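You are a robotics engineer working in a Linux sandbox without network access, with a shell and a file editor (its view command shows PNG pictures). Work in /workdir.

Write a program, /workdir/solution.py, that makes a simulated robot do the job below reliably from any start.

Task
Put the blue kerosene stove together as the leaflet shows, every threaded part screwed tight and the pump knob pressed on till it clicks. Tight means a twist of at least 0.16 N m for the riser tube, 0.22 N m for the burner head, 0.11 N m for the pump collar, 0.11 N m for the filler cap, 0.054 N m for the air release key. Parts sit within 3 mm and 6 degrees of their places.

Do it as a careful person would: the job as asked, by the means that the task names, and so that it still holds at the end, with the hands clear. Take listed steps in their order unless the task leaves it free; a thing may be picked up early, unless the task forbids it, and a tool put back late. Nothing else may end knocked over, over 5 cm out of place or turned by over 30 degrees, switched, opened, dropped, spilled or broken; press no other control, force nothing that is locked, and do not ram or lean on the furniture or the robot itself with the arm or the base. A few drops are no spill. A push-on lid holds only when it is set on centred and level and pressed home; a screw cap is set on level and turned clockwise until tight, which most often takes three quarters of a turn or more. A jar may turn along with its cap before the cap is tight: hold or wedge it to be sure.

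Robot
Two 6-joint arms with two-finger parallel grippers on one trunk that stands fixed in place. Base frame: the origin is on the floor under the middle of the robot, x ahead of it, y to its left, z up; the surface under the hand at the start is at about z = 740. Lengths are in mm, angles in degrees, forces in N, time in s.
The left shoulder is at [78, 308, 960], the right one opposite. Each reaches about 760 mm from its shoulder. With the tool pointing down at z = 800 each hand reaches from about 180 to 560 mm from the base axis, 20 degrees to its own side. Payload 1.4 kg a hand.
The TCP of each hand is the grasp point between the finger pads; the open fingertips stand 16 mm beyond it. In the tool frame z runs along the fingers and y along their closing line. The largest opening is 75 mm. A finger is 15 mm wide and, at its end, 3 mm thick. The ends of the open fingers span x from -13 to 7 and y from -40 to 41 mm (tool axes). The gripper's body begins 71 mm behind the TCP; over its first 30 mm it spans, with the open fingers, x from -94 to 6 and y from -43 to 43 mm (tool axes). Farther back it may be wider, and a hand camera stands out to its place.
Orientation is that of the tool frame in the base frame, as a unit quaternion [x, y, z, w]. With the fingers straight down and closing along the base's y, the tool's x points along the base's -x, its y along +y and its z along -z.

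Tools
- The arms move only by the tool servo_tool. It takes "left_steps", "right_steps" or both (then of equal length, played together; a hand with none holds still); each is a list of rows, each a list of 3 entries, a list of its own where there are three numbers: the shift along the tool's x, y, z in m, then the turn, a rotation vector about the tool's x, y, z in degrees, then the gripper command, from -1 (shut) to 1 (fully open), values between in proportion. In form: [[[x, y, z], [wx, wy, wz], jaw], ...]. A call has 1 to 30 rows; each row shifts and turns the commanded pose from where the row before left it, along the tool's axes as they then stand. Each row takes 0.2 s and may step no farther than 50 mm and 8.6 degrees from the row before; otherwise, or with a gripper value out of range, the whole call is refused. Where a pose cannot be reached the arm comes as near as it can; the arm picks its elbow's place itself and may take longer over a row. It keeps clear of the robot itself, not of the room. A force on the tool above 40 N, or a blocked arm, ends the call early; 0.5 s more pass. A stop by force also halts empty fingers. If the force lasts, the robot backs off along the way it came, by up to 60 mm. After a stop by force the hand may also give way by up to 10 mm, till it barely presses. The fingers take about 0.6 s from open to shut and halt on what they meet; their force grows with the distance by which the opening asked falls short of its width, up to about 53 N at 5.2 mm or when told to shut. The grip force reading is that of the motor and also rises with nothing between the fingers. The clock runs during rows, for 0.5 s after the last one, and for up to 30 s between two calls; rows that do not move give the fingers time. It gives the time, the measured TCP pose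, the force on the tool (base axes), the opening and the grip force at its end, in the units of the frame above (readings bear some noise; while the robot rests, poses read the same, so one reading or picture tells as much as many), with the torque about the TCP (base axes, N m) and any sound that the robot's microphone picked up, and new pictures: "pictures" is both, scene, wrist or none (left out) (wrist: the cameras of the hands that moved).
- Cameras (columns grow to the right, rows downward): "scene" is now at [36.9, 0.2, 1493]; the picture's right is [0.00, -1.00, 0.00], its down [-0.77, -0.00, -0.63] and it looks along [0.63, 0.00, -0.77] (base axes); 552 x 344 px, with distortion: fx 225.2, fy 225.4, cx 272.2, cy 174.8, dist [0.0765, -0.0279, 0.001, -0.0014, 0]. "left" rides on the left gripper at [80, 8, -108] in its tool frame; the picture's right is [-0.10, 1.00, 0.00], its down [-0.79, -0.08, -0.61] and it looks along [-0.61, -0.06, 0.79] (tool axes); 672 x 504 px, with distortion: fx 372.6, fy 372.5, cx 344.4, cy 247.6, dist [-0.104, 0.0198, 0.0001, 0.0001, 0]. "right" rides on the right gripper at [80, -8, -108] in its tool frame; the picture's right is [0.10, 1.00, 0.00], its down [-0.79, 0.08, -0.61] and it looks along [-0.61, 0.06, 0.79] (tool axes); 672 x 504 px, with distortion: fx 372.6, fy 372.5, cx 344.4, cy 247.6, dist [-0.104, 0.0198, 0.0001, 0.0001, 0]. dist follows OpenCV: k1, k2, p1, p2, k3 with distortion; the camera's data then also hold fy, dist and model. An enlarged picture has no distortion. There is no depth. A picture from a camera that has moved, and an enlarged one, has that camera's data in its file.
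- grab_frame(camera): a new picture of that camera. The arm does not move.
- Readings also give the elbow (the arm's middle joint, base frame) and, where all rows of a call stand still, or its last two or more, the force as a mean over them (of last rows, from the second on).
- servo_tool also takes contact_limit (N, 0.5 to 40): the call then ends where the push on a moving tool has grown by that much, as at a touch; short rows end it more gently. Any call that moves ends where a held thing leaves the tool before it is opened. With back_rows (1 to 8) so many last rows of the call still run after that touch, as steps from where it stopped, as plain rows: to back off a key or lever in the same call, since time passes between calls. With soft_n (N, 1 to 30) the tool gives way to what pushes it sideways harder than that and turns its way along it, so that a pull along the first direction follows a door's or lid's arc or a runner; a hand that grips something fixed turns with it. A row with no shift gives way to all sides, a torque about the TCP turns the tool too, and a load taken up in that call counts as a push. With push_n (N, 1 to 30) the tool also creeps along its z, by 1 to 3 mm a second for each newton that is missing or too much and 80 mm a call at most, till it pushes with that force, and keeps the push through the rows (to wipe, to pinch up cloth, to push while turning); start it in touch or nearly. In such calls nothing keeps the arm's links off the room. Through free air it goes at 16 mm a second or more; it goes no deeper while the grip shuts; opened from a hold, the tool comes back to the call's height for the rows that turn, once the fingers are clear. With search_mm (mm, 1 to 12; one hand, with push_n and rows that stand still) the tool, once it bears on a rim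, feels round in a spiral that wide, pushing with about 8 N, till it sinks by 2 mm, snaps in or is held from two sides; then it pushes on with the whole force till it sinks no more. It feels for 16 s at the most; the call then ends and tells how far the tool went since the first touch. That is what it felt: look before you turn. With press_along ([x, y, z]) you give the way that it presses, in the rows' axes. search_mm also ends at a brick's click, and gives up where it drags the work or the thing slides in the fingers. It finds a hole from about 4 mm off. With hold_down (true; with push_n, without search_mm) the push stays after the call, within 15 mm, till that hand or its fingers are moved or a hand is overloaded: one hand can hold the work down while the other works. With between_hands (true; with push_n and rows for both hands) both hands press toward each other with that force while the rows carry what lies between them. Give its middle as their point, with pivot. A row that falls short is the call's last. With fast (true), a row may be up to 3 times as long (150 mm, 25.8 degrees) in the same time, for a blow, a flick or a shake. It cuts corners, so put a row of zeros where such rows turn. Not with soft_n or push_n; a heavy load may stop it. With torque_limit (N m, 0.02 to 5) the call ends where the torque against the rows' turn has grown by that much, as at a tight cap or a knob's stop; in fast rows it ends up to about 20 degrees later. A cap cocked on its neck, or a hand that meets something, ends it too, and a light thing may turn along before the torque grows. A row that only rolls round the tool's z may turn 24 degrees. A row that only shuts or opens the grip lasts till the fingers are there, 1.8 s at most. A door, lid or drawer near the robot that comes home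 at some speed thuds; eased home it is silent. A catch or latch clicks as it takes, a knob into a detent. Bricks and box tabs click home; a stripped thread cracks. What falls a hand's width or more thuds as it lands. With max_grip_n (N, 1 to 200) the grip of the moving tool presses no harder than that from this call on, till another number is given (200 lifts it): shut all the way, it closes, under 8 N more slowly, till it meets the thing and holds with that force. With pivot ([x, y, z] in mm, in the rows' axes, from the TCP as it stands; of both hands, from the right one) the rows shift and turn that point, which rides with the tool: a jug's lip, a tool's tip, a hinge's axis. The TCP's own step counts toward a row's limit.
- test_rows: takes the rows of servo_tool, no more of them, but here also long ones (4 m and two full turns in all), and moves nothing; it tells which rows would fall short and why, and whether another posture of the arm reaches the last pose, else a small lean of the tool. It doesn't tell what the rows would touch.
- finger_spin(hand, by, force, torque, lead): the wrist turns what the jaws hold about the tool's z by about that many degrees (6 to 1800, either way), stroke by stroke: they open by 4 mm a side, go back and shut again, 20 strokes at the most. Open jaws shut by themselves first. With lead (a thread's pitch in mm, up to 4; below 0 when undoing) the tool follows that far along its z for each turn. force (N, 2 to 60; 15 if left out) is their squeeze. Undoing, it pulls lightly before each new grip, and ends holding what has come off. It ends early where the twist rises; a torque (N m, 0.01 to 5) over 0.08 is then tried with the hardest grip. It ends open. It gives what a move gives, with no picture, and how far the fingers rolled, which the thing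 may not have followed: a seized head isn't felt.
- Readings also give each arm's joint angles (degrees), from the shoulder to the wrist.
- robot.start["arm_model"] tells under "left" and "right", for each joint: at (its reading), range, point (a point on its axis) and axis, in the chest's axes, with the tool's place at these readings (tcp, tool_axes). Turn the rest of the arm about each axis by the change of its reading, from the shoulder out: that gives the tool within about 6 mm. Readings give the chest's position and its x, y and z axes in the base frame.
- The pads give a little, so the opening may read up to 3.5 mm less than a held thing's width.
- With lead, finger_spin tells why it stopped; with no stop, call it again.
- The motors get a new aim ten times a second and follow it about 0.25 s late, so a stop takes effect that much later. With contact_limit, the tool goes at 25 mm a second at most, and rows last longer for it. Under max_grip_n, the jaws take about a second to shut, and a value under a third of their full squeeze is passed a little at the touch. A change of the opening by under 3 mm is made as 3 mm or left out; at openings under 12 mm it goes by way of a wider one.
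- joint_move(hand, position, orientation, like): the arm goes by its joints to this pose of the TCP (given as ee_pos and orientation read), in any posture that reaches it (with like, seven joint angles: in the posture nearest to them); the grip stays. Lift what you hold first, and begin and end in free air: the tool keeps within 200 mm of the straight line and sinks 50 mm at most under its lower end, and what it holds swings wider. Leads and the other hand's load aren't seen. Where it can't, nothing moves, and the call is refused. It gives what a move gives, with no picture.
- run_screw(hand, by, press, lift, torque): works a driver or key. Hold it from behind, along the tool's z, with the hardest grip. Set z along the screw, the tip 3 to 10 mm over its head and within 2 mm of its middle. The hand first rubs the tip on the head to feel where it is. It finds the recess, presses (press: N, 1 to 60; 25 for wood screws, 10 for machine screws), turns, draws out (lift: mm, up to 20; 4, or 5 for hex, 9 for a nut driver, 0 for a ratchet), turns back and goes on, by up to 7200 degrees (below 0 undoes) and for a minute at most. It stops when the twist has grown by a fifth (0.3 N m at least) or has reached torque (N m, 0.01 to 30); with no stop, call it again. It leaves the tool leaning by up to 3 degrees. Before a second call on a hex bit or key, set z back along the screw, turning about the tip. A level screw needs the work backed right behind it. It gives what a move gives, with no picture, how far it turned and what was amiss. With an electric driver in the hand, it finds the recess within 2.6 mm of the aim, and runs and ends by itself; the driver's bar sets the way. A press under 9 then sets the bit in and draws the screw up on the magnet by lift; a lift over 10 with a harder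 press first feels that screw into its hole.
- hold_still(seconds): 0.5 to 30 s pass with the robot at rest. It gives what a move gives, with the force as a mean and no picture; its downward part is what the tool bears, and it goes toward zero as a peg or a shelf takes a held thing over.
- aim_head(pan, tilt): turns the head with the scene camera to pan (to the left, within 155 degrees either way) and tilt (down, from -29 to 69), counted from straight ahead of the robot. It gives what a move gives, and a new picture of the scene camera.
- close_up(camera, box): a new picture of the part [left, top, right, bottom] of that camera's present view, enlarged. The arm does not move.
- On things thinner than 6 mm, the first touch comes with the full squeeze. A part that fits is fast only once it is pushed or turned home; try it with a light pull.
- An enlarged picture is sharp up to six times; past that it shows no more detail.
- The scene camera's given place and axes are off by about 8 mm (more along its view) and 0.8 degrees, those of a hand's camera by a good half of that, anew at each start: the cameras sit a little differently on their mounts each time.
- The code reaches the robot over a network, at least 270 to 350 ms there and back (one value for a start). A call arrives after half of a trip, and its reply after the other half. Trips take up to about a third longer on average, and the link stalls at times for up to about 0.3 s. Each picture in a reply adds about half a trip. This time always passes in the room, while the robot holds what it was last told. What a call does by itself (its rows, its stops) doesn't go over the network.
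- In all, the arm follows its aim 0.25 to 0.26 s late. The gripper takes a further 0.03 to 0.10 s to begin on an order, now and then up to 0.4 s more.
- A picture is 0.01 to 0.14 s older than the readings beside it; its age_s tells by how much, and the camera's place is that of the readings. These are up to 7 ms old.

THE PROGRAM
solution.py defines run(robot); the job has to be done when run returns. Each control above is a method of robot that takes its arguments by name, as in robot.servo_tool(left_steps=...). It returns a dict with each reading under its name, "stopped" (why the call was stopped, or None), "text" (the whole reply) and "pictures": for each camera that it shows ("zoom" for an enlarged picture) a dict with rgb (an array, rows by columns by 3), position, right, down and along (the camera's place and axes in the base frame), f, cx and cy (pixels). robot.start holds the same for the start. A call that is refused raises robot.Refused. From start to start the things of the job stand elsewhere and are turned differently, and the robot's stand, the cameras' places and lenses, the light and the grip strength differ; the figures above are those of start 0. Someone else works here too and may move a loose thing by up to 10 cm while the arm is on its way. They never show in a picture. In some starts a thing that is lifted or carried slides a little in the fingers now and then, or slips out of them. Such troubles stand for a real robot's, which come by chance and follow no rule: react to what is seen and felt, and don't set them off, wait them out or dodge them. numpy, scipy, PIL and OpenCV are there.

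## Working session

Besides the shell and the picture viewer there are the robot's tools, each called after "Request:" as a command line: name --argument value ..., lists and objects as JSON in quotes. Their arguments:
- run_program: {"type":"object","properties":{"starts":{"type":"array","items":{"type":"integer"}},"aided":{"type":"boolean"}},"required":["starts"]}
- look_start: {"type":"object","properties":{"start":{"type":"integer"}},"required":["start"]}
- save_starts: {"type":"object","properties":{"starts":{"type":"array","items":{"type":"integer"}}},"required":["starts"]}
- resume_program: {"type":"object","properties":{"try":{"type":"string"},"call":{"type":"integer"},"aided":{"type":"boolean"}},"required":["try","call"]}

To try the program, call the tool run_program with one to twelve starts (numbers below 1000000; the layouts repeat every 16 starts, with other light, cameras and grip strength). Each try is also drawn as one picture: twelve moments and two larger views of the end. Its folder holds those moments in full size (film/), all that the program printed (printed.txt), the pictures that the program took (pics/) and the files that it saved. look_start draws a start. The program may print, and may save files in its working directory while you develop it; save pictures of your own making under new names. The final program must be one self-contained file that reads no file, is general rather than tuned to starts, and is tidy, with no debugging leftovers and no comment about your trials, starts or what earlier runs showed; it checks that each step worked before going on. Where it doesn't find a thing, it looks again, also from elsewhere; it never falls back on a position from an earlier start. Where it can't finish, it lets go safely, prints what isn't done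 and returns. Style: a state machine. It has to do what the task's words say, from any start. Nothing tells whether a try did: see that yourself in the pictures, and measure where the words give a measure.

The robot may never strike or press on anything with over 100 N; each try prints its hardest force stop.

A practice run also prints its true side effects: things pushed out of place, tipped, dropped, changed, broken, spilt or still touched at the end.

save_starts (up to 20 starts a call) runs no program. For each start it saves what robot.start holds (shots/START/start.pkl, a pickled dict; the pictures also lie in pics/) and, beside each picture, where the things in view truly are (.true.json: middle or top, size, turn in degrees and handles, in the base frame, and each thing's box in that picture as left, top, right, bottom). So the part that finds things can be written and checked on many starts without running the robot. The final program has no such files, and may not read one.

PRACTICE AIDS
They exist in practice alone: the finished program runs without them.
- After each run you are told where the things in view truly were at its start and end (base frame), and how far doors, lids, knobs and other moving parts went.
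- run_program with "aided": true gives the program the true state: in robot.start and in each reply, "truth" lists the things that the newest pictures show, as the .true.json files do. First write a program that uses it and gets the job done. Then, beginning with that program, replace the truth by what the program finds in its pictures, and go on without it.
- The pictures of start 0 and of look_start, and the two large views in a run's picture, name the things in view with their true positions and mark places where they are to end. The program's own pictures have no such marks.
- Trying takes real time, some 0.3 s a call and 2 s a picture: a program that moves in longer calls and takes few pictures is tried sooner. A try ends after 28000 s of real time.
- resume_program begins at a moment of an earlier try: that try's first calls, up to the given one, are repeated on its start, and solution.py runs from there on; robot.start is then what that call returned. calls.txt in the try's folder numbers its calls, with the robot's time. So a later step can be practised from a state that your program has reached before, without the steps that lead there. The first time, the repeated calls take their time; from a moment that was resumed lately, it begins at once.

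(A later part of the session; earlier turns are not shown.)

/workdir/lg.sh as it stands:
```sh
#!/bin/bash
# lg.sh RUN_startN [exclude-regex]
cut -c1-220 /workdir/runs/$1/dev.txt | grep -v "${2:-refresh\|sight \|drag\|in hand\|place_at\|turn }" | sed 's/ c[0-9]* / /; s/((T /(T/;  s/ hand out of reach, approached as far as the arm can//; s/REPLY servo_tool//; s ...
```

```bash
cd /workdir && ./lg.sh 018_start304 "refresh\|sight \|drag\|in hand\|place_at\|wrist\|STATE\|before\|shut" | cut -c1-170
```

```text
37s p10 left fingers [-2.5 3.2 -.01] .98
50s p13 right fingers [3.4 .21 -3.2] .96
56s p15 haul [332 40.0] 18 1 ()
79s p17 tank grips (14.8 22.4)
132s p23 tank [330 42.7] -92.3 (T [321.4 40.3] -92 0)
132s p23 ===== riser tube
160s p24 tip 6 0 [-.62 -.79 0] [50.7 47 76.9 53.3 -1 6.8] [-105 75.0]
164s p26 measured [-3.1 -.63 21.4] 4.7 24.6 (T [2.4 -4.3] 50 110 -17 5)
164s p26 try 0
177s p26  landed [-1.8 -3.2 8.2] 5.6 24.6 (T [6.3 -2.2] 37 97 -16 6)
179s p26   shove 1 .45 -.02 -.08 (T [6.3 -2.2] 37 97 -16 6)
181s p26   shove 2 .95 .08 0 (T [6.3 -1.2] 37 97 -16 6)
183s p26   shove 3.1 5.5 1.2 .13 (T [2.2 .69] 37 97 -16 7)
185s p26   shove 4.5 6.1 1.6 -.02 (T [2.2 .69] 37 97 -16 7)
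187s p26  lower 3 2.5 [1.1 1.4 4.4] .92 24.6 (T [-.76 -.62] 35 92 -14 0)
187s p26  truly in True
189s p26  stroke 0 75 h 4.1 tw 0.25 idle 0.10 lag [0. 0. 0.] grip 12.6 [-.70 -2 4.4] .45 24.9 (T [-.76 -.62] 35 92 -87 0)
192s p26  twist 0.09 roll 77.5 [-.67 -2 4.3] .49 24.6 (T [-.76 -.62] 35 92 -89 0)
193s p26  twist 0.23 roll 78.1 [-.54 -1.8 4.3] .51 24.6 (T [-.76 -.62] 35 92 -90 0)
194s p26  twist 0.21 roll 78.9 [-.54 -1.8 4.3] .56 24.6 (T [-.76 -.62] 35 92 -91 0)
195s p26  twist 0.21 roll 79.6 [-.24 -1.7 4.2] .61 24.6 (T [-.76 -.62] 35 92 -91 0)
203s p26  stroke 1 255 h 3.5 tw 0.34 idle 0.17 lag [ 2.7  0.  -0.2] grip 6.9 [-5.5 .46 3.7] .84 25.2 (T [-.76 -.62] 34 91 94 0)
205s p26  twist 0.13 roll 77 [-5.5 .74 3.5] .91 24.6 (T [-.76 -.62] 34 91 92 0)
206s p26  twist 0.15 roll 78.1 [-5.5 1.3 3.5] .97 24.6 (T [-.76 -.62] 34 91 91 0)
208s p26  twist 0.17 roll 79 [-5.3 1.4 3.4] 1 24.6 (T [-.76 -.62] 34 91 90 0)
209s p26  twist 0.19 roll 79.9 [-5.3 1.7 3.4] 1.1 24.6 (T [-.76 -.62] 34 91 89 0)
216s p26  stroke 2 435 h 2.9 tw 0.34 idle 0.25 lag [ 5.2  0.  -1.1] grip 10.8 [-5 1 4.2] .88 24.9 (T [-.76 -.62] 34 91 -86 0)
219s p26  twist 0.08 roll 77.7 [-5.2 1.4 4.2] 1 24.6 (T [-.76 -.62] 34 91 -89 0)
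220s p26  twist 0.03 roll 79.5 [-5.5 1.2 3.9] 1.1 24.6 (T [-.76 -.62] 34 91 -91 0)
227s p26  stroke 3 615 h 2.2 tw 0.32 idle 0.29 lag [ 6.   0.  -0.8] grip 10.6 [-3.1 -.19 1.7] .55 24.9 (T [-.76 -.62] 33 90 93 0)
235s p26  stroke 4 795 h 1.6 tw 0.33 idle 0.32 lag [ 6.   0.  -0.7] grip 9.7 [-1.3 -1 1.3] .23 24.9 (T [-.76 -.62] 32 89 -86 0)
243s p26  stroke 5 975 h 1 tw 0.32 idle 0.33 lag [ 6.   0.  -0.6] grip 10.5 [-1.4 -1.1 .84] .21 24.9 (T [-.76 -.62] 32 89 94 0)
250s p26  stroke 6 1155 h 0.4 tw 0.33 idle 0.33 lag [ 6.   0.  -1.3] grip 13.7 [-1.4 -1.2 1.5] .13 24.9 (T [-.76 -.62] 31 88 -86 0)
258s p26  stroke 7 1335 h -0.3 tw 0.38 idle 0.33 lag [ 6.   0.  -1.4] grip 10.3 [-1.1 -1.1 -.04] .26 24.9 (T [-.76 -.62] 30 87 94 0)
266s p26  stroke 8 1515 h -0.9 tw 0.48 idle 0.33 lag [ 6.   0.  -1.8] grip 12.4 [-.95 -1.6 -.36] .30 26.9 (T [-.81 .38] 30 87 -15 0)
268s p26  twist 0.33 roll 74.5 [-.99 -1.6 -.39] .29 26.3 (T [-.81 .38] 30 87 -15 0)
273s p28 SITS riser tube [.17 .48 .03 -.11 -.12 12.7] .99 171 (T [-.81 .38] 30 87 -15 0)
273s p28 ===== priming cup
296s p29 tip 10 0 [-.62 -.79 0] [50.5 41.3 78.8 52.9 -1 6.8] [-120 90.0]
299s p31 measured [-6.9 -2.8 28.6] 9.7 46.8 (T [3.6 -7.4] 98 122 33 10)
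299s p31 try 0
313s p31  landed [-1.6 -2.8 12.0] 9.6 46.8 (T [4.3 -1.4] 81 105 32 10)
315s p31   shove 1 .34 .11 .02 (T [3.3 -1.4] 81 105 32 10)
317s p31   shove 2 .83 .40 -.06 (T [3.3 -1.4] 81 105 31 10)
319s p31   shove 3.1 4.8 1.5 -4.1 (T [.18 .44] 77 101 31 9)
321s p31  lower 2 2.5 [-.09 1.2 .68] .90 46.8 (T [-.81 .38] 74 90 30 2)
322s p31  lower 0 1.5 [.01 .93 .36] .90 46.8 (T [-.81 .38] 74 90 30 2)
328s p33 SITS priming cup [0 .10 .35 .41 .43 3.0] .84 208 (T [-.81 .38] 75 88 30 0)
328s p33 ===== burner head
344s p34 tip 6 0 [-.62 -.79 0] [50.5 43.9 69 64.5 -1.1 6.8] [-120 90.0]
349s p36 measured [-7.8 -1.1 19.8] 4.8 48.2 (T [1.7 -8.5] 95 147 60 5)
349s p36 try 0
360s p36  landed [-2.2 -2.2 8.3] 5.6 48.2 (T [4.3 -1.4] 84 135 59 6)
362s p36   shove 1 .34 -.08 -.09 (T [4.3 -1.4] 84 135 59 6)
364s p36   shove 2 2.8 .95 -.38 (T [1.2 -.51] 84 135 59 6)
366s p36   shove 3.1 3.2 1.2 -.45 (T [1.2 -.51] 84 135 59 6)
368s p36   shove 4.5 3.6 1.4 -.48 (T [1.2 -.51] 83 135 59 6)
370s p36  lower 3 2.5 [-1.2 .84 4.4] .62 48.2 (T [-.81 .38] 83 129 59 0)
370s p36  truly in True
372s p36  stroke 0 90 h 4.1 tw 0.44 idle 0.15 lag [0. 0. 0.] grip 11.9 [-.92 -.67 4.3] .37 48.2 (T [-.81 .38] 83 129 -29 0)
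375s p36  twist 0.21 roll 93.7 [-.74 -.77 4.3] .42 47.9 (T [-.81 .38] 83 129 -31 0)
376s p36  twist 0.26 roll 94.6 [-.64 -.77 4.3] .46 47.9 (T [-.81 .38] 83 129 -32 0)
377s p36  twist 0.31 roll 95.2 [-.77 -.68 4.3] .48 47.9 (T [.18 .44] 83 129 -33 0)
378s p36  twist 0.31 roll 95.8 [-.55 -.70 4.3] .51 47.9 (T [.18 .44] 83 129 -33 0)
386s p36  stroke 1 300 h 3.4 tw 0.38 idle 0.29 lag [ 0.8  0.  -1.9] grip 6.9 [-1.7 .88 6.5] .64 48.4 (T [.18 .44] 82 128 121 0)
394s p36  stroke 2 510 h 2.6 tw 0.42 idle 0.38 lag [ 1.8  0.  -3.4] grip 10 [-2.1 1.1 5.2] .74 48.4 (T [.18 .44] 81 127 -88 0)
403s p36  stroke 3 720 h 1.9 tw 0.43 idle 0.40 lag [ 2.7  0.  -3.9] grip 10 [-2 1 2.6] .72 48.7 (T [.18 .44] 81 127 63 0)
411s p36  stroke 4 930 h 1.2 tw 0.40 idle 0.42 lag [ 3.4  0.  -3.8] grip 9.9 [-1.4 .97 1.1] .76 48.7 (T [.18 .44] 80 126 -147 0)
419s p36  stroke 5 1140 h 0.5 tw 0.38 idle 0.41 lag [ 4.   0.  -3.8] grip 6.2 [-1.5 .71 .36] .71 49 (T [.18 .44] 79 125 4 0)
427s p36  stroke 6 1350 h -0.3 tw 0.40 idle 0.41 lag [ 4.4  0.  -3.6] grip 10.4 [-1.5 .24 -.73] .67 49 (T [.18 .44] 78 124 154 0)
437s p36  {'stopped': 'stopped in row 29 (right hand): the held thing left the tool; the commanded pose is now the measured one', 'stopped in row 29 (right hand)': 'the h
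438s p36 SETBACK Trouble('the fingers have lost the burner head')
443s p38 SITS burner head [-.10 -.27 .13 -.32 .10 -.13] 1 158 (T [.24 -.56] 78 124 47 0)
461s p39 tip 6 0 [-.73 .68 0] [-44.3 29.4 92.4 54 .04 6.0] [-120.9 89.1]
464s p39  stroke 0 89 h -0.3 tw 0.23 idle 0.08 lag [0. 0. 0.] grip 8.7 [-8.6 -9.4 -2.4] 2.7 46.5 (T [.24 -.56] 78 124 40 0)
467s p39  twist 0.36 roll 88.5 [-8.6 -9.3 -2.4] 2.7 45.9 (T [.24 -.56] 78 124 40 0)
472s p41 SITS burner head [-.16 -.09 .44 -.32 -.03 -5.8] .99 137 (T [.24 -.56] 78 124 40 0)
472s p41 ===== inner burner cap
494s p42 tip 6 0 [-.62 -.79 0] [50.6 19.1 108.6 21.5 1.8 -7.0] [-90 75.0]
498s p44 measured [2.4 -.15 27.1] 5.3 20.7 (T [5.3 -2.3] 137 158 32 6)
498s p44 try 0
508s p44  landed [-1.9 -2.6 11.7] 5.2 20.7 (T [8.5 -6.1] 122 143 33 6)
510s p44   shove 1 .36 .08 .13 (T [7.5 -6.2] 122 143 33 6)
512s p44   shove 2 4.4 -.24 .15 (T [4.4 -3.3] 121 143 33 7)
514s p44   shove 3.1 10 .06 1.1 (T [.24 -.56] 122 144 33 8)
514s p44 try 1
521s p44  landed [-3 -1.4 11.6] 5.3 20.7 (T [6.6 -7.2] 122 143 33 7)
523s p44   shove 1 .37 .06 .15 (T [6.6 -7.2] 122 143 33 7)
524s p44   shove 2 4.8 -.17 .11 (T [3.4 -4.4] 122 144 33 8)
526s p44   shove 3.1 8 -.37 -.36 (T [.34 -2.6] 121 143 33 8)
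526s p44 try 2
538s p44  landed [-1.5 -2.2 11.3] 5.1 20.7 (T [7.5 -5.2] 122 143 33 7)
540s p44   shove 1 .52 -.15 -.15 (T [7.5 -5.2] 122 143 33 7)
542s p44   shove 2 6.2 -.25 -1.3 (T [3.3 -1.4] 120 142 33 8)
543s p44   shove 3.1 9.1 -.10 -.89 (T [.24 -.56] 120 142 33 8)
547s p46 measured [-2.3 -2.3 30.1] 5.5 20.7 (T [7.4 -4.2] 139 161 32 7)
547s p46 try 3
559s p46  landed [-1.2 -1.4 11.9] 5.5 20.7 (T [5.4 -4.3] 121 143 33 7)
561s p46   shove 1 1.6 .25 -.04 (T [4.4 -3.3] 121 143 33 8)
563s p46   shove 2 5.4 .19 -.31 (T [1.2 -.51] 121 143 33 8)
565s p46   shove 3.1 6.6 .30 0 (T [.24 -.56] 121 143 33 9)
567s p46   shove 4.5 7 .89 .26 (T [.24 -.56] 121 143 33 9)
568s p46  lower 2 2.5 [.63 2.7 .58] 1.1 20.7 (T [1.2 -.51] 112 131 33 3)
570s p46  lower 0 1.5 [-.26 .40 .48] 1.1 20.7 (T [1.2 -.51] 112 131 33 2)
575s p48 SITS inner burner cap [1.1 -.77 1.7 .52 1.4 12.7] 1 38 (T [.24 -.56] 112 130 33 0)
575s p48 ===== outer burner cap
596s p49 tip 4 0 [-.62 -.79 0] [51 27 94.3 38.8 .94 -7.0] [-90 75.0]
600s p51 measured [6.5 -9.4 32.2] 4.8 39.2 (T [8.9 6.9] 142 173 73 3)
600s p51 try 0
614s p51  landed [.81 1.8 7.2] 4 39.2 (T [-.97 3.4] 118 148 72 3)
616s p51   shove 1 .57 .76 -.04 (T [-.97 3.4] 118 148 72 2)
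617s p51   shove 2 .79 .09 -.24 (T [-.97 3.4] 118 148 72 2)
619s p51   shove 3.1 2.1 .28 -.38 (T [-.97 3.4] 118 148 72 2)
621s p51   shove 4.5 3.5 .83 -.94 (T [-.92 2.4] 118 148 72 2)
622s p51  lower 0 2.5 [-.72 .71 7.4] .39 39.2 (T [.08 2.4] 119 148 71 2)
622s p51 try 1
634s p51  landed [.86 1.5 7.2] 3.6 39.2 (T [-.97 3.4] 118 148 72 2)
636s p51   shove 1 .51 1.2 -.22 (T [-.97 3.4] 118 148 72 2)
638s p51   shove 2 1.1 1.4 -.34 (T [-.97 3.4] 118 148 72 2)
640s p51   shove 3.1 2.2 1.2 -.58 (T [.03 3.4] 118 148 72 2)
642s p51   shove 4.5 3.3 1.5 -1.1 (T [.03 3.4] 118 148 72 2)
643s p51  lower 0 2.5 [-.06 -.09 7.4] .06 39.2 (T [.08 2.4] 119 148 72 2)
643s p51 try 2
651s p51  landed [.27 2.7 6.4] 3.9 39.2 (T [-2.9 2.3] 118 148 72 2)
653s p51   shove 1 .45 -.09 -.17 (T [-2.9 2.3] 118 148 72 2)
655s p51   shove 2 .70 .45 -.19 (T [-1.9 2.3] 118 148 72 2)
657s p51   shove 3.1 1.9 .30 -.42 (T [-1.9 2.3] 118 148 72 2)
658s p51   shove 4.5 3 .68 -.68 (T [-1.9 2.3] 118 148 72 2)
660s p51  lower 0 2.5 [-1.6 -1.8 1.4] .64 39.2 (T [1.2 -.51] 112 142 72 2)
661s p51  lower 0 1.5 [.14 .18 1.9] .39 39.2 (T [1.2 -.51] 113 142 72 2)
666s p53 SITS outer burner cap [.22 -.21 .21 2.2 5.1 -.36] 1 152 (T [1.2 -.51] 112 140 72 0)
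```

```bash
cd /workdir && ./lg.sh 018_start304 "xxxx" | awk '$1+0>=437 && $1+0<=467' | cut -c1-200; echo; ./lg.sh 018_start308 "refresh\|sight \|drag\|in hand\|place_at\|wrist\|STATE\|before\|shut\|twist\|fingers \[" | cut -c1-150 | head -70
```

```text
437s p36  {'stopped': 'stopped in row 29 (right hand): the held thing left the tool; the commanded pose is now the measured one', 'stopped in row 29 (right hand)': 'the held thing left the tool; the 
438s p36 SETBACK Trouble('the fingers have lost the burner head')
438s p36 STATE recover
443s p36 STATE check
443s p38 sight tank 5 [.25 .96 -.46 -.21 -.03 -.28] .92 866
443s p38 SITS burner head [-.10 -.27 .13 -.32 .10 -.13] 1 158 (T [.24 -.56] 78 124 47 0)
443s p38 STATE take_again
454s p39 sight tank 5 [1.8 2.4 -.39 .23 .52 -.49] .95 365
460s p39 place_at ([4 2.1 .20] [.22 .59 .13])
461s p39 shut 49.3 [-1.4 -1.1 .22]
461s p39 tip 6 0 [-.73 .68 0] [-44.3 29.4 92.4 54 .04 6.0] [-120.9 89.1]
461s p39 STATE screw
464s p39  stroke 0 89 h -0.3 tw 0.23 idle 0.08 lag [0. 0. 0.] grip 8.7 [-8.6 -9.4 -2.4] 2.7 46.5 (T [.24 -.56] 78 124 40 0)
467s p39  twist 0.36 roll 88.5 [-8.6 -9.3 -2.4] 2.7 45.9 (T [.24 -.56] 78 124 40 0)
467s p39 STATE release

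58s p15 haul [332 40.0] 0 1 ()
81s p17 tank grips (15 21.7)
134s p23 tank [325.8 42.9] -91.6 (T [338.6 40.2] -93 0)
134s p23 ===== riser tube
166s p24 tip 6 0 [-.61 -.79 0] [50.1 48.1 74.9 50.8 -.79 7.6] [-105 75.0]
170s p26 measured [-6.2 -2.1 22.0] 4.8 24.5 (T [4.6 -8.3] 50 110 45 5)
170s p26 try 0
182s p26  landed [-2.9 -2.2 9.4] 5.3 24.5 (T [5.4 -3.3] 37 97 45 6)
184s p26   shove 1 .57 -.31 -.17 (T [6.4 -3.2] 37 97 45 6)
185s p26   shove 2 .93 -.17 -.24 (T [5.4 -3.3] 37 97 45 6)
187s p26   shove 3.1 1.2 -.10 -.15 (T [5.4 -3.3] 37 97 45 6)
189s p26   shove 4.5 5.9 -.19 -.50 (T [2.3 -1.5] 37 97 45 6)
192s p26  lower 3 2.5 [-.30 1.6 5.7] .12 24.5 (T [.24 -.56] 35 92 46 0)
192s p26  truly in True
194s p26  stroke 0 75 h 5.5 tw 0.33 idle 0.13 lag [0. 0. 0.] grip 12.7 [.67 -1.4 5.7] .60 24.8 (T [.24 -.56] 35 92 -28 0)
208s p26  stroke 1 255 h 4.8 tw 0.36 idle 0.23 lag [1.2 0.  0.9] grip 14.1 [-2.4 -.02 3.4] .06 24.8 (T [.24 .63] 34 91 152 0)
218s p26  stroke 2 435 h 4.2 tw 0.36 idle 0.33 lag [2.1 0.  1.6] grip 11.1 [-1.6 .41 3.0] .12 24.8 (T [.24 .63] 34 91 -28 0)
226s p26  stroke 3 615 h 3.6 tw 0.37 idle 0.34 lag [3.3 0.  2.6] grip 10.1 [-2.4 -.04 1.9] .13 24.8 (T [.24 .63] 33 90 152 0)
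233s p26  stroke 4 795 h 3 tw 0.36 idle 0.36 lag [4.1 0.  2.8] grip 10.3 [-1.9 -.20 2.5] .14 24.8 (T [.27 -.37] 32 89 -28 0)
241s p26  stroke 5 975 h 2.3 tw 0.41 idle 0.36 lag [4.9 0.  2.7] grip 8.5 [-1.3 .32 2.6] .15 25.2 (T [.27 -.37] 32 89 153 0)
248s p26  stroke 6 1155 h 1.7 tw 0.36 idle 0.36 lag [5.6 0.  2.7] grip 11.3 [-1.7 -.47 1.6] .16 26.2 (T [.27 -.37] 31 88 -22 0)
256s p26  stroke 7 1335 h 1.1 tw 0.37 idle 0.36 lag [6.  0.  3.3] grip 8.8 [-1.1 .18 .06] .15 28 (T [.27 -.37] 31 88 168 0)
263s p26  {'stopped': 'stopped in row 25 (right hand): the held thing left the tool; the commanded pose is now the measured one', 'stopped in row 25 (
264s p26 SETBACK Trouble('the fingers have lost the riser tube')
270s p28 SITS riser tube [.04 .49 -.27 .28 .06 .36] .98 174 (T [.27 -.37] 30 87 44 0)
295s p29 tip 6 0 [-.72 .69 0] [-49.7 31.8 101.9 34.9 2.7 25.4] [-119.5 60.5]
298s p29  stroke 0 60 h -0.2 tw 0.22 idle 0.15 lag [0. 0. 0.] grip 9.6 [1.2 1.5 -2.5] .40 25.2 (T [.27 -.37] 30 87 44 0)
306s p29  {'stopped': 'stopped in row 21 (left hand): the held thing left the tool; the commanded pose is now the measured one', 'stopped in row 21 (l
307s p29 SETBACK Trouble('the fingers have lost the riser tube')
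315s p29 SKIP riser tube
```

```bash
cd /workdir && cat src/g_bench.py src/f_belief.py
```

```text
from f_belief import *


# ---------------------------------------------------------------------------
# The things on the table
# ---------------------------------------------------------------------------

LOOSE_KINDS = (HEAD, CUP, RISER, FILLER_CAP, COLLAR, KEY, INNER_CAP, OUTER_CAP, KNOB, RING)
FIRM_KINDS = (RISER, CUP, HEAD, FILLER_CAP, COLLAR)
HEAD_AIMS = ((0, 56), (-25, 50), (25, 50), (0, 66), (0, 42))
TRUNK = np.array([(0, y, 1500, 148) for y in (-50, 0, 50)], float)
TILES = [vec(x, y, TABLE + 20) for y in (-290, 340) for x in (380, 650)]


class Trouble(Exception):
    """A step did not work out."""


def zoomed(robot, camera, lens, at, magnify):
    half = vec(lens.width, lens.height) / magnify / 2
    middle = np.clip(lens.project(at), half, vec(lens.width, lens.height) - half)
    box = [int(round(edge)) for edge in np.r_[middle - half, middle + half]]
    return View(robot.close_up(camera=camera, box=box)['pictures']['zoom'])


class Tank(Thing):
    """The tank's place (x, y, yaw) is among the unknowns of the belief."""

    def __init__(self, belief, frame):
        self.kind, self.carrier, self.belief = TANK, None, belief
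        self.loosen(15, 4, frame)

    def loosen(self, shift, turning, frame=None):
        frame = self.frame if frame is None else frame
        self.unknowns = self.belief.add([*frame[:2, 3], yaw_of(frame)], [shift, shift, turning])

    @property
    def frame(self):
        return standing(self.belief.values[self.unknowns])


def standing(place):
    return flat_pose((place[0], place[1], TABLE), place[2])


class Bench:
    """The things on the table, as far as they are known."""

    def __init__(self, robot):
        self.robot, self.belief = robot, Belief()
        self.tank = self.rack = None
        self.parts, self.legs = {}, []
        self.scene_error = np.zeros(3)

    @property
    def things(self):
        return [thing for thing in (self.tank, self.rack, *self.legs, *self.parts.values()) if thing]

    @property
    def loose(self):
        return [thing for kind, thing in self.parts.items() if kind in LOOSE_KINDS and thing.carrier is None]

    def posts(self, without=()):
        return np.vstack([TRUNK] + [thing.posts for thing in self.things if thing not in without])

    def bodies(self, without=()):
        return [(thing.kind.shapes, thing.frame) for thing in self.things if thing not in without]

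    def overview(self, aim):
        view = View(self.robot.aim_head(pan=aim[0], tilt=aim[1])['pictures']['scene'])
        view.frame = shifted(view.told, -self.scene_error)
        DEV.view(view, self)  # dev
        return view

    def tile(self, wide, middle, across=720):
        magnify = wide.width * norm(middle - wide.eye) / (wide.focal[0] * across)
        view = zoomed(self.robot, 'scene', wide, middle, min(magnify, 6))
        view.frame = shifted(view.told, -self.scene_error)
        DEV.view(view, self)  # dev
        return view

    def find_tank(self, wide):
        matches = Search(wide, []).candidates(TANK)
        if matches and matches[0][0] > 0.3:
            frame = matches[0][1]
            view = self.tile(wide, apply(frame, TANK.middle), 520)
            fit = fit_body([view], TANK.shapes, frame, [10, 10, 0.1, 0.01, 0.01, 4], 18, TABLE)
            return standing([*fit.frame[:2, 3], yaw_of(fit.frame)]) if fit.support > 0.45 else None

    def find_rack(self, views, near=None):
        """Look for the rack with what stands in it."""
        contents = [thing for thing in self.legs if thing.carrier is self.rack]
        kind = loaded_rack([leg.local for leg in contents] if self.rack else RACK_LEGS)
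        hidden = self.bodies([self.rack, *contents, self.parts.get(PLUNGER), *self.loose])
        matches = [match for view in views for match in Search(view, view.gripper + hidden).candidates(kind, near, 220)]
        quality, frame = max(matches, key=lambda match: match[0], default=(0, None))
        if quality > GOOD_MATCH and self.rack:
            self.rack.set(frame)
        elif quality > GOOD_MATCH:
            self.rack = Thing(RACK, frame)
            self.legs = [Thing(LEG, local, self.rack) for local in RACK_LEGS]
            self.parts[PLUNGER] = Thing(PLUNGER, RACK_PLUNGER, self.rack)
        return quality > GOOD_MATCH

    def survey(self, aim):
        """Look over the whole table with the head's camera; returns the kinds of loose parts that it shows."""
        wide = self.overview(aim)
        if not self.tank:
            frame = self.find_tank(wide)
            if frame is None:
                return []
            self.tank = Tank(self.belief, frame)
        views = [self.tile(wide, middle) for middle in TILES]
        self.find_rack(views, self.rack and self.rack.place)
        searches = [Search(view, self.bodies(self.loose)) for view in views]
        offers = []
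        for kind in LOOSE_KINDS:
            if kind not in self.parts or self.parts[kind].carrier is None:
                matches = [match for search in searches for match in search.candidates(kind)]
                offers.append((kind, distinct(matches)))
        chosen = share_out(offers, wide.eye)[1]
        for kind, frame in chosen.items():
            self.parts.setdefault(kind, Thing(kind, frame)).set(frame)
        return list(chosen)

    def realign(self, before):
        """Carry the head camera's findings along with the tank, which it had seen at before."""
        error = before[:3, 3] - self.tank.place
        self.scene_error += error
        for thing in (self.rack, *self.loose):
            thing.set(shifted(thing.frame, -error))

    def refresh(self, view, wanted=None):
        """Bring the places of the loose parts in a hand's view up to date; returns those that it shows."""
        search = Search(view, view.gripper + self.bodies(self.loose))
        offers = []
        for thing in self.loose:
            kind, shows = thing.kind, search.shows(thing) and norm(thing.place - view.eye) < 480
            if shows or thing is wanted:
                matches = [search.closest(kind, thing.place, 22, yaw_of(thing.frame))] if shows else []
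                if not shows or matches[0][0] < 0.75:
                    matches += [(quality - 0.05, frame) for quality, frame in search.candidates(kind, thing.place)]
                offers.append((kind, distinct(matches)))
        unseen = [(apply(thing.frame, thing.kind.middle), thing.kind.radius)
                  for thing in self.loose if thing.kind not in dict(offers)]
        chosen = share_out(offers, view.eye, unseen)[1]
        DEV.say('refresh', [(k.name[-6:], round(float(m[0][0]), 2) if m else 0, round(norm(chosen[k][:3, 3] - self.parts[k].place)) if k in chosen else None) for k, m in offers])  # dev
        for kind, frame in chosen.items():
            self.parts[kind].set(frame)
        return [self.parts[kind] for kind in chosen]

    def discover(self, view, kind):
        """Search a hand's view for a part whose place is not known."""
        known = [(apply(thing.frame, thing.kind.middle), thing.kind.radius) for thing in self.loose]
        matches = distinct(Search(view, view.gripper + self.bodies(self.loose)).candidates(kind))
        for frame in share_out([(kind, matches)], view.eye, known)[1].values():
            self.parts[kind] = Thing(kind, frame)

    def forget(self, thing):
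        self.parts = {kind: other for kind, other in self.parts.items() if other is not thing}
        self.legs = [leg for leg in self.legs if leg is not thing]

    def sight(self, thing, views, shift=4.0, turning=5.0):
        """Fit a thing that stands on the table in views from one place, and learn from it about the arm."""
        view, frozen, middle = views[0], views[0].frame, pose(thing.kind.middle)
        upright = (LEG,) if thing is self.rack else FIRM_KINDS
        contents = [part for part in self.things if part.carrier is thing and part.kind in upright]
        shapes = thing.kind.shapes + [shape.moved(part.local) for part in contents for shape in part.kind.shapes]
        unknowns = thing.unknowns if thing is self.tank else self.belief.add(
            [*thing.place[:2], yaw_of(thing.frame)], [50, 50, 20 if thing.kind.period else 0.01])

        def predict(values):
            return frozen @ inverse(view.place(values)) @ standing(values[unknowns]) @ middle
        index = np.r_[view.unknowns, unknowns]
        guess = predict(self.belief.values)
        if thing is self.tank:
            doubt = self.belief.doubt(predict, index)
            reach = max(2.5 * math.sqrt(np.trace(doubt[:3, :3])), 5)
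        else:
            doubt = self.belief.doubt(predict, view.unknowns)
            doubt += np.diag(vec(shift, shift, 0, 0, 0, turning * bool(thing.kind.period)) ** 2)
            reach = 1.5 * shift
        others = view.gripper + self.bodies([thing, *contents])
        fit = fit_body(views, shapes, guess @ inverse(middle), 4 * doubt, reach, TABLE, others, guess[:3, 3])
        DEV.say('sight', thing.kind.name, round(reach, 1), twist_between(guess, fit.frame @ middle), round(fit.support, 2), fit.count)  # dev
        if fit.support > 0.5:
            self.belief.observe(predict, index, fit.frame @ middle, fit.information)
            if thing is not self.tank:
                thing.set(standing(self.belief.values[unknowns]))
            return fit

    def sight_tank(self, views):
        """Fit the tank, searching the first view for it if it is not where it was."""
        fit = self.sight(self.tank, views)
        if not fit:
            matches = Search(views[0], views[0].gripper).candidates(TANK, self.tank.place, 300)
            if matches and matches[0][0] > 0.45:
                self.tank.loosen(10, 4, matches[0][1])
                fit = self.sight(self.tank, views)
        return fit
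from e_arm import *


# ---------------------------------------------------------------------------
# What is known of the arms' and cameras' errors and of the tank's place
# ---------------------------------------------------------------------------

UNMODELLED = np.diag(vec(0.45, 0.45, 0.45, 0.14, 0.14, 0.14) ** 2)


class Belief:
    """Least-squares estimate of all unknowns from the sightings so far."""

    def __init__(self):
        self.values, self.priors, self.spreads = np.zeros(0), np.zeros(0), np.zeros(0)
        self.covariance = np.zeros((0, 0))
        self.sightings = []

    def add(self, priors, spreads):
        """New unknowns; returns their indices."""
        index = np.arange(len(priors)) + len(self.values)
        self.values, self.priors = np.r_[self.values, priors], np.r_[self.priors, priors]
        self.spreads = np.r_[self.spreads, spreads]
        self.covariance = block_diag(self.covariance, np.diag(np.square(spreads)))
        return index

    def slopes(self, predict, index):
        here = predict(self.values)
        steps = np.eye(len(self.values))[index] * 1e-3
        return np.array([twist_between(here, predict(self.values + step)) for step in steps]).T / 1e-3

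    def doubt(self, predict, index):
        slopes = self.slopes(predict, index)
        return slopes @ self.covariance[np.ix_(index, index)] @ slopes.T + UNMODELLED

    def observe(self, predict, index, seen, information):
        """Take in that the pose predict(values) was seen at seen."""
        weight = np.linalg.inv(np.linalg.inv(information + 1e-6 * np.eye(6)) + UNMODELLED)
        self.sightings.append([predict, index, seen, weight, self.slopes(predict, index)])
        for _ in range(3):
            normal = np.diag(self.spreads ** -2.0)
            pull = normal @ (self.priors - self.values)
            for predict, index, seen, weight, slopes in self.sightings:
                miss = twist_between(predict(self.values), seen)
                trust = slopes.T @ weight / (1 + miss @ weight @ miss / 40)
                normal[np.ix_(index, index)] += trust @ slopes
                pull[index] += trust @ miss
            self.covariance = np.linalg.inv(normal)
            self.values = self.values + self.covariance @ pull
            for sighting in self.sightings[-8:]:
                sighting[4] = self.slopes(*sighting[:2])
```

```bash
cd /workdir && X="refresh\|sight \|drag\|in hand\|place_at\|wrist\|STATE\|before\|shut\|fingers \["; ./lg.sh 018_start307 "$X" | cut -c1-160 | awk '/===== pump collar/{f=1} f' | head -90
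```

```text
327s p28 ===== pump collar
345s p29 tip 5 0 [-.87 -.50 0] [31.1 23.9 96.8 49.8 -1.7 1.1] [-105 105.0]
349s p31 measured [.54 .38 63.5] .59 30.9 (T [164.8 30.3] 177 192 57 0)
349s p31 try 0
362s p31  landed [-1.1 -1.1 34.4] .34 30.9 (T [165.9 31.3] 149 164 57 0)
362s p31 try 1
370s p31  landed [-3.1 -.70 30.6] 1.3 30.9 (T [165.8 29.3] 144 160 56 1)
371s p31  lower 26 2.5 [-3.2 -.34 19.7] .79 30.9 (T [165.8 29.3] 132 148 56 1)
372s p31  lower 22 0 [-.99 .04 21.0] .25 30.9 (T [166.8 28.3] 134 149 56 0)
372s p33 measured [-3 -1.9 22.0] .54 30.9 (T [166.8 28.3] 134 149 56 0)
372s p33 try 0
386s p33  landed [-3.8 -1.5 7.8] 5 30.9 (T [165.8 26.3] 120 139 56 6)
388s p33   shove 1 .52 -.18 .03 (T [165.8 26.3] 120 139 56 6)
390s p33   shove 2 .97 -.18 .20 (T [165.8 27.3] 120 139 56 6)
392s p33   shove 3.1 4.6 -.56 -2.6 (T [164.8 30.3] 117 135 56 6)
394s p33  lower 4 2.5 [-1.8 -.18 1.6] .98 30.9 (T [164.8 30.3] 114 129 56 0)
394s p33  truly in True
396s p33  stroke 0 105 h 1.2 tw 0.37 idle 0.09 lag [0. 0. 0.] grip 8.8 [-.47 -1.3 .95] .17 31.7 (T [164.8 30.3] 114 129 -48 0)
399s p33  twist 0.19 roll 99 [-.27 -1.4 .84] .28 30.9 (T [164.8 30.3] 114 129 -49 0)
400s p33  twist 0.09 roll 100.1 [-.16 -1.4 .96] .29 30.9 (T [164.8 30.3] 114 129 -50 0)
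402s p33  twist 0.18 roll 100.7 [-.06 -1.4 .90] .32 30.9 (T [164.8 30.3] 114 129 -51 0)
403s p33  twist 0.19 roll 101.2 [-.05 -1.5 .82] .36 30.9 (T [164.8 30.3] 114 129 -51 0)
411s p33  stroke 1 315 h 0.5 tw 0.25 idle 0.23 lag [ 0.1  0.  -1. ] grip 5.9 [.28 .20 2.1] .12 31.7 (T [164.8 30.3] 113 128 102 0)
419s p33  stroke 2 525 h -0.2 tw 0.29 idle 0.25 lag [ 0.2  0.  -1.1] grip 5.4 [-.03 .30 .08] .08 31.9 (T [164.8 30.3] 113 128 -107 0)
428s p33  stroke 3 735 h -0.9 tw 0.31 idle 0.27 lag [ 0.4  0.  -1.4] grip 6.4 [-.27 .15 -.59] .15 31.9 (T [164.8 30.3] 112 127 45 0)
436s p33  stroke 4 945 h -1.7 tw 0.32 idle 0.29 lag [ 1.2  0.  -1.6] grip 6.1 [.62 1.7 -1.3] .08 31.9 (T [164.8 30.3] 112 127 -162 0)
444s p33  stroke 5 1155 h -2.4 tw 0.39 idle 0.30 lag [ 1.8  0.  -1.8] grip 8.1 [-.64 .80 -2.1] .20 31.6 (T [164.8 30.3] 111 126 68 0)
447s p33  twist 0.09 roll 99.2 [-.92 .63 -2.7] .31 30.8 (T [164.8 30.3] 111 126 67 0)
448s p33  twist 0.14 roll 100 [-.64 .64 -2.7] .33 30.8 (T [164.8 30.3] 111 126 66 0)
449s p33  twist 0.14 roll 100.8 [-.50 .70 -2.8] .37 30.8 (T [164.8 30.3] 111 126 65 0)
451s p33  twist 0.16 roll 101.5 [-.31 .77 -2.9] .44 30.8 (T [164.8 30.3] 111 126 65 0)
459s p33  stroke 6 1365 h -3.1 tw 0.32 idle 0.30 lag [ 2.4  0.  -1.6] grip 7.7 [-.53 1.1 -3.5] .22 31.5 (T [164.8 30.3] 111 126 56 0)
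467s p33  stroke 7 1575 h -3.9 tw 0.32 idle 0.30 lag [ 3.1  0.  -1.6] grip 7.6 [-.61 1.1 -3.9] .18 31.5 (T [164.8 30.3] 111 126 56 0)
476s p33  stroke 8 1785 h -4.4 tw 0.36 idle 0.30 lag [ 2.9  0.  -1.3] grip 6.6 [-.33 -.55 -4.8] .14 31.5 (T [164.8 30.3] 111 126 56 0)
478s p33  twist -0.00 roll 100 [.20 -.87 -5.0] .18 30.6 (T [164.8 30.3] 111 126 56 0)
486s p33  stroke 9 1995 h -4.4 tw 0.40 idle 0.30 lag [ 2.4  0.  -1.1] grip 7.4 [.20 -.73 -4.8] .06 31.5 (T [164.8 30.3] 111 126 56 0)
489s p33  twist -0.01 roll 100 [-.02 -1 -5.6] .21 30.6 (T [164.8 30.3] 111 126 56 0)
497s p33  stroke 10 2205 h -4.4 tw 0.38 idle 0.30 lag [ 2.3  0.  -0.9] grip 8.1 [.97 .09 -4.7] .02 31.6 (T [164.8 30.3] 111 126 56 0)
500s p33  twist 0.05 roll 99.7 [.75 -.08 -5.0] .33 30.6 (T [164.8 30.3] 111 126 56 0)
508s p33  stroke 11 2415 h -4.4 tw 0.37 idle 0.30 lag [ 1.7  0.  -0.8] grip 6.7 [.86 -.90 -4.6] .18 31.5 (T [164.8 30.3] 111 126 56 0)
511s p33  twist 0.04 roll 100 [.61 -1.2 -5.0] .52 30.6 (T [164.8 30.3] 111 126 56 0)
511s p33 SETBACK Trouble('the pump collar does not get tight')
517s p35 SITS pump collar [.22 -.44 .06 .02 -1.5 2.9] .96 185 (T [164.8 30.3] 111 126 56 0)
532s p36 tip 5 0 [-.86 -.50 0] [31.6 24.3 97 49.7 -1.8 -1.2] [-102.3 107.7]
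534s p36  stroke 0 108 h -0.4 tw 0.39 idle 0.09 lag [0. 0. 0.] grip 7.9 [.27 1.3 -2.2] .41 31.5 (T [164.8 30.3] 111 126 56 0)
537s p36  twist 0.24 roll 98 [.23 1.1 -2.3] .34 30.7 (T [164.8 30.3] 111 126 56 0)
540s p36  WRECK 0.10 rolled 0.3 w 30.7 (111 126 56 0) (-89.0)
541s p36  WRECK 0.17 rolled 0.9 w 30.7 (111 126 56 0) (-89.0)
542s p36  WRECK 0.21 rolled 1.8 w 30.6 (111 126 56 0) (-89.0)
544s p36  WRECK 0.33 rolled 2.3 w 30.6 (111 126 56 0) (-89.0)
545s p36  WRECK 0.40 rolled 3.2 w 30.6 (111 126 56 0) (-89.0)
546s p36  WRECK 0.53 rolled 3.9 w 30.6 (111 126 56 0) (-89.0)
547s p36  WRECK 0.68 rolled 4.7 w 30.6 (111 126 56 0) (-89.0)
549s p36  WRECK 0.81 rolled 5.8 w 30.6 (111 126 56 0) (-89.0)
550s p36  WRECK 0.94 rolled 7.1 w 30.6 (111 126 56 0) (-89.0)
551s p36  WRECK 1.08 rolled 8.5 w 30.6 (111 126 56 0) (-89.0)
552s p36  WRECK 0.96 rolled 11.6 w 30.9 (111 126 56 0) (-89.0)
554s p36  WRECK 0.96 rolled 13.3 w 30.9 (111 126 56 0) (-89.0)
555s p36  WRECK 0.91 rolled 13.6 w 30.9 (111 126 56 0) (-89.0)
556s p36  WRECK 0.87 rolled 13.8 w 30.9 (111 126 56 0) (-89.0)
558s p36  WRECK 0.86 rolled 13.9 w 30.9 (111 126 56 0) (-89.0)
559s p36  WRECK 0.85 rolled 13.9 w 30.9 (111 126 56 0) (-89.0)
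564s p38 SITS pump collar [.43 -.28 -.34 -.74 -1.3 3.7] .95 188 (T [164.8 30.3] 111 126 56 0)
564s p38 ===== pump knob
587s p39 tip 10 0 [-.86 -.50 0] [31.2 8 108.9 38.7 -1.7 1.1] [-105 105.0]
591s p41 measured [-2 -2.5 29.6] 10.3 24.4 (T [168.8 25.3] 176 204 38 11)
591s p41 try 0
601s p41  landed [-2.7 -1.2 10.2] 9.9 24.4 (T [166.8 25.3] 158 185 38 11)
603s p41   shove 1 .57 .17 -.93 (T [166.8 25.3] 157 184 38 11)
605s p41   shove 2 5.8 .27 -.06 (T [164.8 30.3] 157 185 38 12)
607s p41   shove 3.1 6.7 .17 .05 (T [164.8 30.3] 157 185 38 12)
608s p41   shove 4.5 7.3 -.01 .22 (T [163.8 30.3] 157 185 38 12)
611s p41  lower 9 2.5 [-2.3 -1.1 3.4] .42 24.4 (T [165.8 28.3] 153 176 38 0)
612s p41  press 6 [-5.3, -3.0, 4.2] [-3.1 -1.4 1.8] .76 24.4 (T [165.8 28.3] 153 175 38 0)
614s p41  press 11 [-3.5, -3.7, 9.1] [-3.6 -1.5 .81] .99 24.4 (T [165.8 28.3] 152 174 38 0)
616s p41  press 17 [-3.9, -1.8, 14.5] [-3.7 -1.9 -.13] 1.3 24.4 (T [165.8 28.3] 152 174 38 0)
618s p41  {'heard': 'snap'}
618s p41  press 23 [0.2, -1.4, 20.0] [-4.3 -1.5 -1.8] 1.8 24.4 (T [165.8 28.3] 151 173 38 1)
619s p41  press 28 [-1.7, -1.4, 23.7] [-6.8 -3 -7.3] 2.9 24.4 (T [165.8 28.3] 151 173 38 1)
621s p41  eased [-1.8 -.85 .42] 1.3 24.4 (T [165.8 29.3] 151 174 38 1)
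621s p41 try 1
634s p41  landed [-.76 .24 11.1] 10.6 24.4 (T [164.8 28.3] 161 184 40 1)
636s p41   shove 1 .41 .07 .12 (T [164.8 28.3] 161 184 40 1)
638s p41   shove 2 .95 -.24 -.04 (T [164.8 28.3] 161 184 40 1)
640s p41   shove 3.1 1.4 -.18 -.05 (T [164.8 28.3] 161 184 40 1)
642s p41   shove 4.5 3 .16 -.05 (T [163.8 29.3] 160 183 40 1)
645s p41  lower 9 2.5 [-2 -.81 3.4] .20 24.2 (T [165.8 30.3] 153 176 42 1)
646s p41  press 6 [-4.6, -2.9, 2.7] [-2.9 -1.5 .90] .75 24.2 (T [165.8 29.3] 151 174 42 1)
648s p41  press 11 [-3.5, -2.5, 7.3] [-3.2 -1.6 -.38] 1.1 24.2 (T [165.8 29.3] 151 174 42 1)
650s p41  press 17 [-0.4, -0.6, 13.9] [-3.7 -1.6 -.87] 1.5 24.2 (T [165.8 29.3] 151 173 42 1)
```

```bash
cd /workdir && X="refresh\|sight \|drag\|in hand\|place_at\|wrist\|STATE\|before\|shut\|fingers \["; for s in 309 313 317; do echo "--- $s"; ./lg.sh 018_start$s "$X" | cut -c1-150 | awk '/===== pump knob/{f=1} f&&/eased/{print; exit} f'; done; grep -h "heard" runs/018_*/dev.txt | sed 's/.*heard/heard/' | sort | uniq -c
```

```text
--- 309
412s p39 ===== pump knob
420s p40 ===== pump knob
439s p41 tip 10 0 [-.86 -.51 0] [31.2 16.8 98.2 54.8 -.23 -2.8] [-120 90.0]
444s p43 measured [-.68 1.5 26.7] 9.3 25 (T [164.3 26.0] 174 202 96 10)
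444s p43 try 0
457s p43  landed [-2.7 -1.2 10.0] 9.9 24.8 (T [167.3 23.0] 157 185 96 11)
458s p43   shove 1 .33 .28 -.61 (T [166.3 24.0] 156 184 96 11)
460s p43   shove 2 .45 .06 -.62 (T [166.3 24.0] 156 184 96 11)
462s p43   shove 3.1 .84 -.26 -.63 (T [166.3 24.0] 156 184 96 11)
464s p43   shove 4.5 1.5 -.29 -.50 (T [166.3 24.0] 156 184 96 11)
467s p43  lower 9 2.5 [-4.3 -2.1 9.5] .86 24.8 (T [166.3 24.0] 160 182 96 1)
468s p43  press 6 [-5.2, -3.8, 7.1] [-4.1 -2 9.0] .95 24.8 (T [166.3 25.0] 160 182 96 0)
470s p43  press 11 [-4.4, -2.6, 13.1] [-4 -2.2 8.3] 1.1 24.8 (T [166.3 25.0] 160 182 96 0)
472s p43  press 17 [-4.3, -3.1, 18.2] [-3.8 -1.8 7.7] 1.3 24.8 (T [166.3 25.0] 160 182 97 0)
473s p43  press 23 [-4.0, -3.0, 25.2] [-3.9 -1.7 7.2] 1.3 24.8 (T [166.3 25.0] 160 182 97 0)
475s p43  press 28 [-2.3, -1.5, 28.7] [-4.8 -2.2 3.0] 2.1 24.8 (T [166.3 25.0] 159 182 97 1)
477s p43  press 34 [0.0, -0.7, 33.6] [-5.3 -2.7 1.9] 2.3 24.8 (T [166.3 25.0] 159 182 97 1)
478s p43  eased [-5.4 -2.8 8.9] 1.8 24.8 (T [167.3 24.0] 160 182 97 1)
--- 313
440s p37 ===== pump knob
459s p38 tip 10 0 [-.87 -.50 0] [28.6 -9.2 135.9 7.8 2.7 2.0] [-90 90.0]
463s p40 measured [-1.6 -2.9 37.9] 11.3 24.8 (T [167.8 26.3] 183 210 25 11)
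463s p40 try 0
474s p40  landed [-2.8 -2 9.8] 9.5 24.8 (T [166.8 25.3] 155 181 26 9)
476s p40   shove 1 -.35 .20 -1.5 (T [165.8 25.3] 154 180 26 8)
478s p40   shove 2 -.15 .15 -1.9 (T [165.8 25.3] 153 179 26 8)
480s p40   shove 3.1 2.5 -.07 -.32 (T [164.8 28.3] 155 181 26 9)
482s p40   shove 4.5 3.7 .17 .23 (T [164.8 28.3] 155 181 26 9)
484s p40  lower 9 2.5 [-2.3 -1.5 4.9] .70 24.8 (T [164.8 28.3] 153 175 25 1)
486s p40  press 6 [-3.1, -1.9, 5.3] [-2.2 -2 3.7] 1.1 24.8 (T [164.8 29.3] 152 175 25 1)
487s p40  press 11 [-0.3, -1.4, 11.8] [-3.5 -3 2.3] 1.4 24.8 (T [164.8 29.3] 152 175 25 1)
489s p40  press 17 [-1.4, -2.0, 15.7] [-3.9 -3.8 .01] 2.2 24.8 (T [164.8 29.3] 152 175 25 2)
490s p40  {'heard': 'snap'}
490s p40  press 23 [-0.9, -2.0, 19.5] [-6.9 -6.5 -5.3] 3.3 24.8 (T [165.8 28.3] 151 174 25 1)
492s p40  eased [-1.9 -2.9 2.0] 1.6 24.8 (T [164.8 29.3] 151 174 25 1)
--- 317
514s p58 ===== pump knob
532s p59 tip 10 0 [-.85 -.52 0] [30.4 -23.4 155.7 -11 3.1 1.8] [-75 75.0]
536s p61 measured [2.9 -1.9 40.9] 2.3 24.6 (T [167.5 30.7] 186 215 -6 12)
536s p61 try 0
548s p61  landed [-2.9 -1.4 8.6] 8.8 24.6 (T [168.9 22.8] 152 186 -3 23)
550s p61   shove 1 2.3 -.19 .03 (T [167.5 24.6] 151 186 -3 23)
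552s p61   shove 2 2.2 -.24 -.74 (T [167.5 24.6] 150 184 -4 23)
554s p61   shove 3.1 2.4 -.29 -.62 (T [167.5 24.6] 150 185 -4 23)
556s p61   shove 4.5 2.8 -.79 -.12 (T [167.4 25.6] 150 185 -4 23)
558s p61  lower 9 2.5 [5.9 3.2 12.6] .13 24.6 (T [161.2 31.6] 157 187 -5 14)
559s p61  press 6 [-2.8, -1.6, 5.2] [5.7 3.6 11.1] .41 24.6 (T [160.2 31.4] 157 187 -5 13)
562s p61  {'stopped': 'stopped in row 4 (right hand): the arm was blocked; the commanded pose is now the measured one', 'stopped in row 4 (right hand)
562s p61  press 11 [-3.4, -1.8, 0.0] [6.5 4.4 12.9] .35 24.6 (T [160.2 31.4] 157 187 -5 13)
564s p61  eased [6.7 4.5 13.2] .33 24.6 (T [160.1 32.4] 158 187 -5 13)
      3 heard': 'snap'}
```

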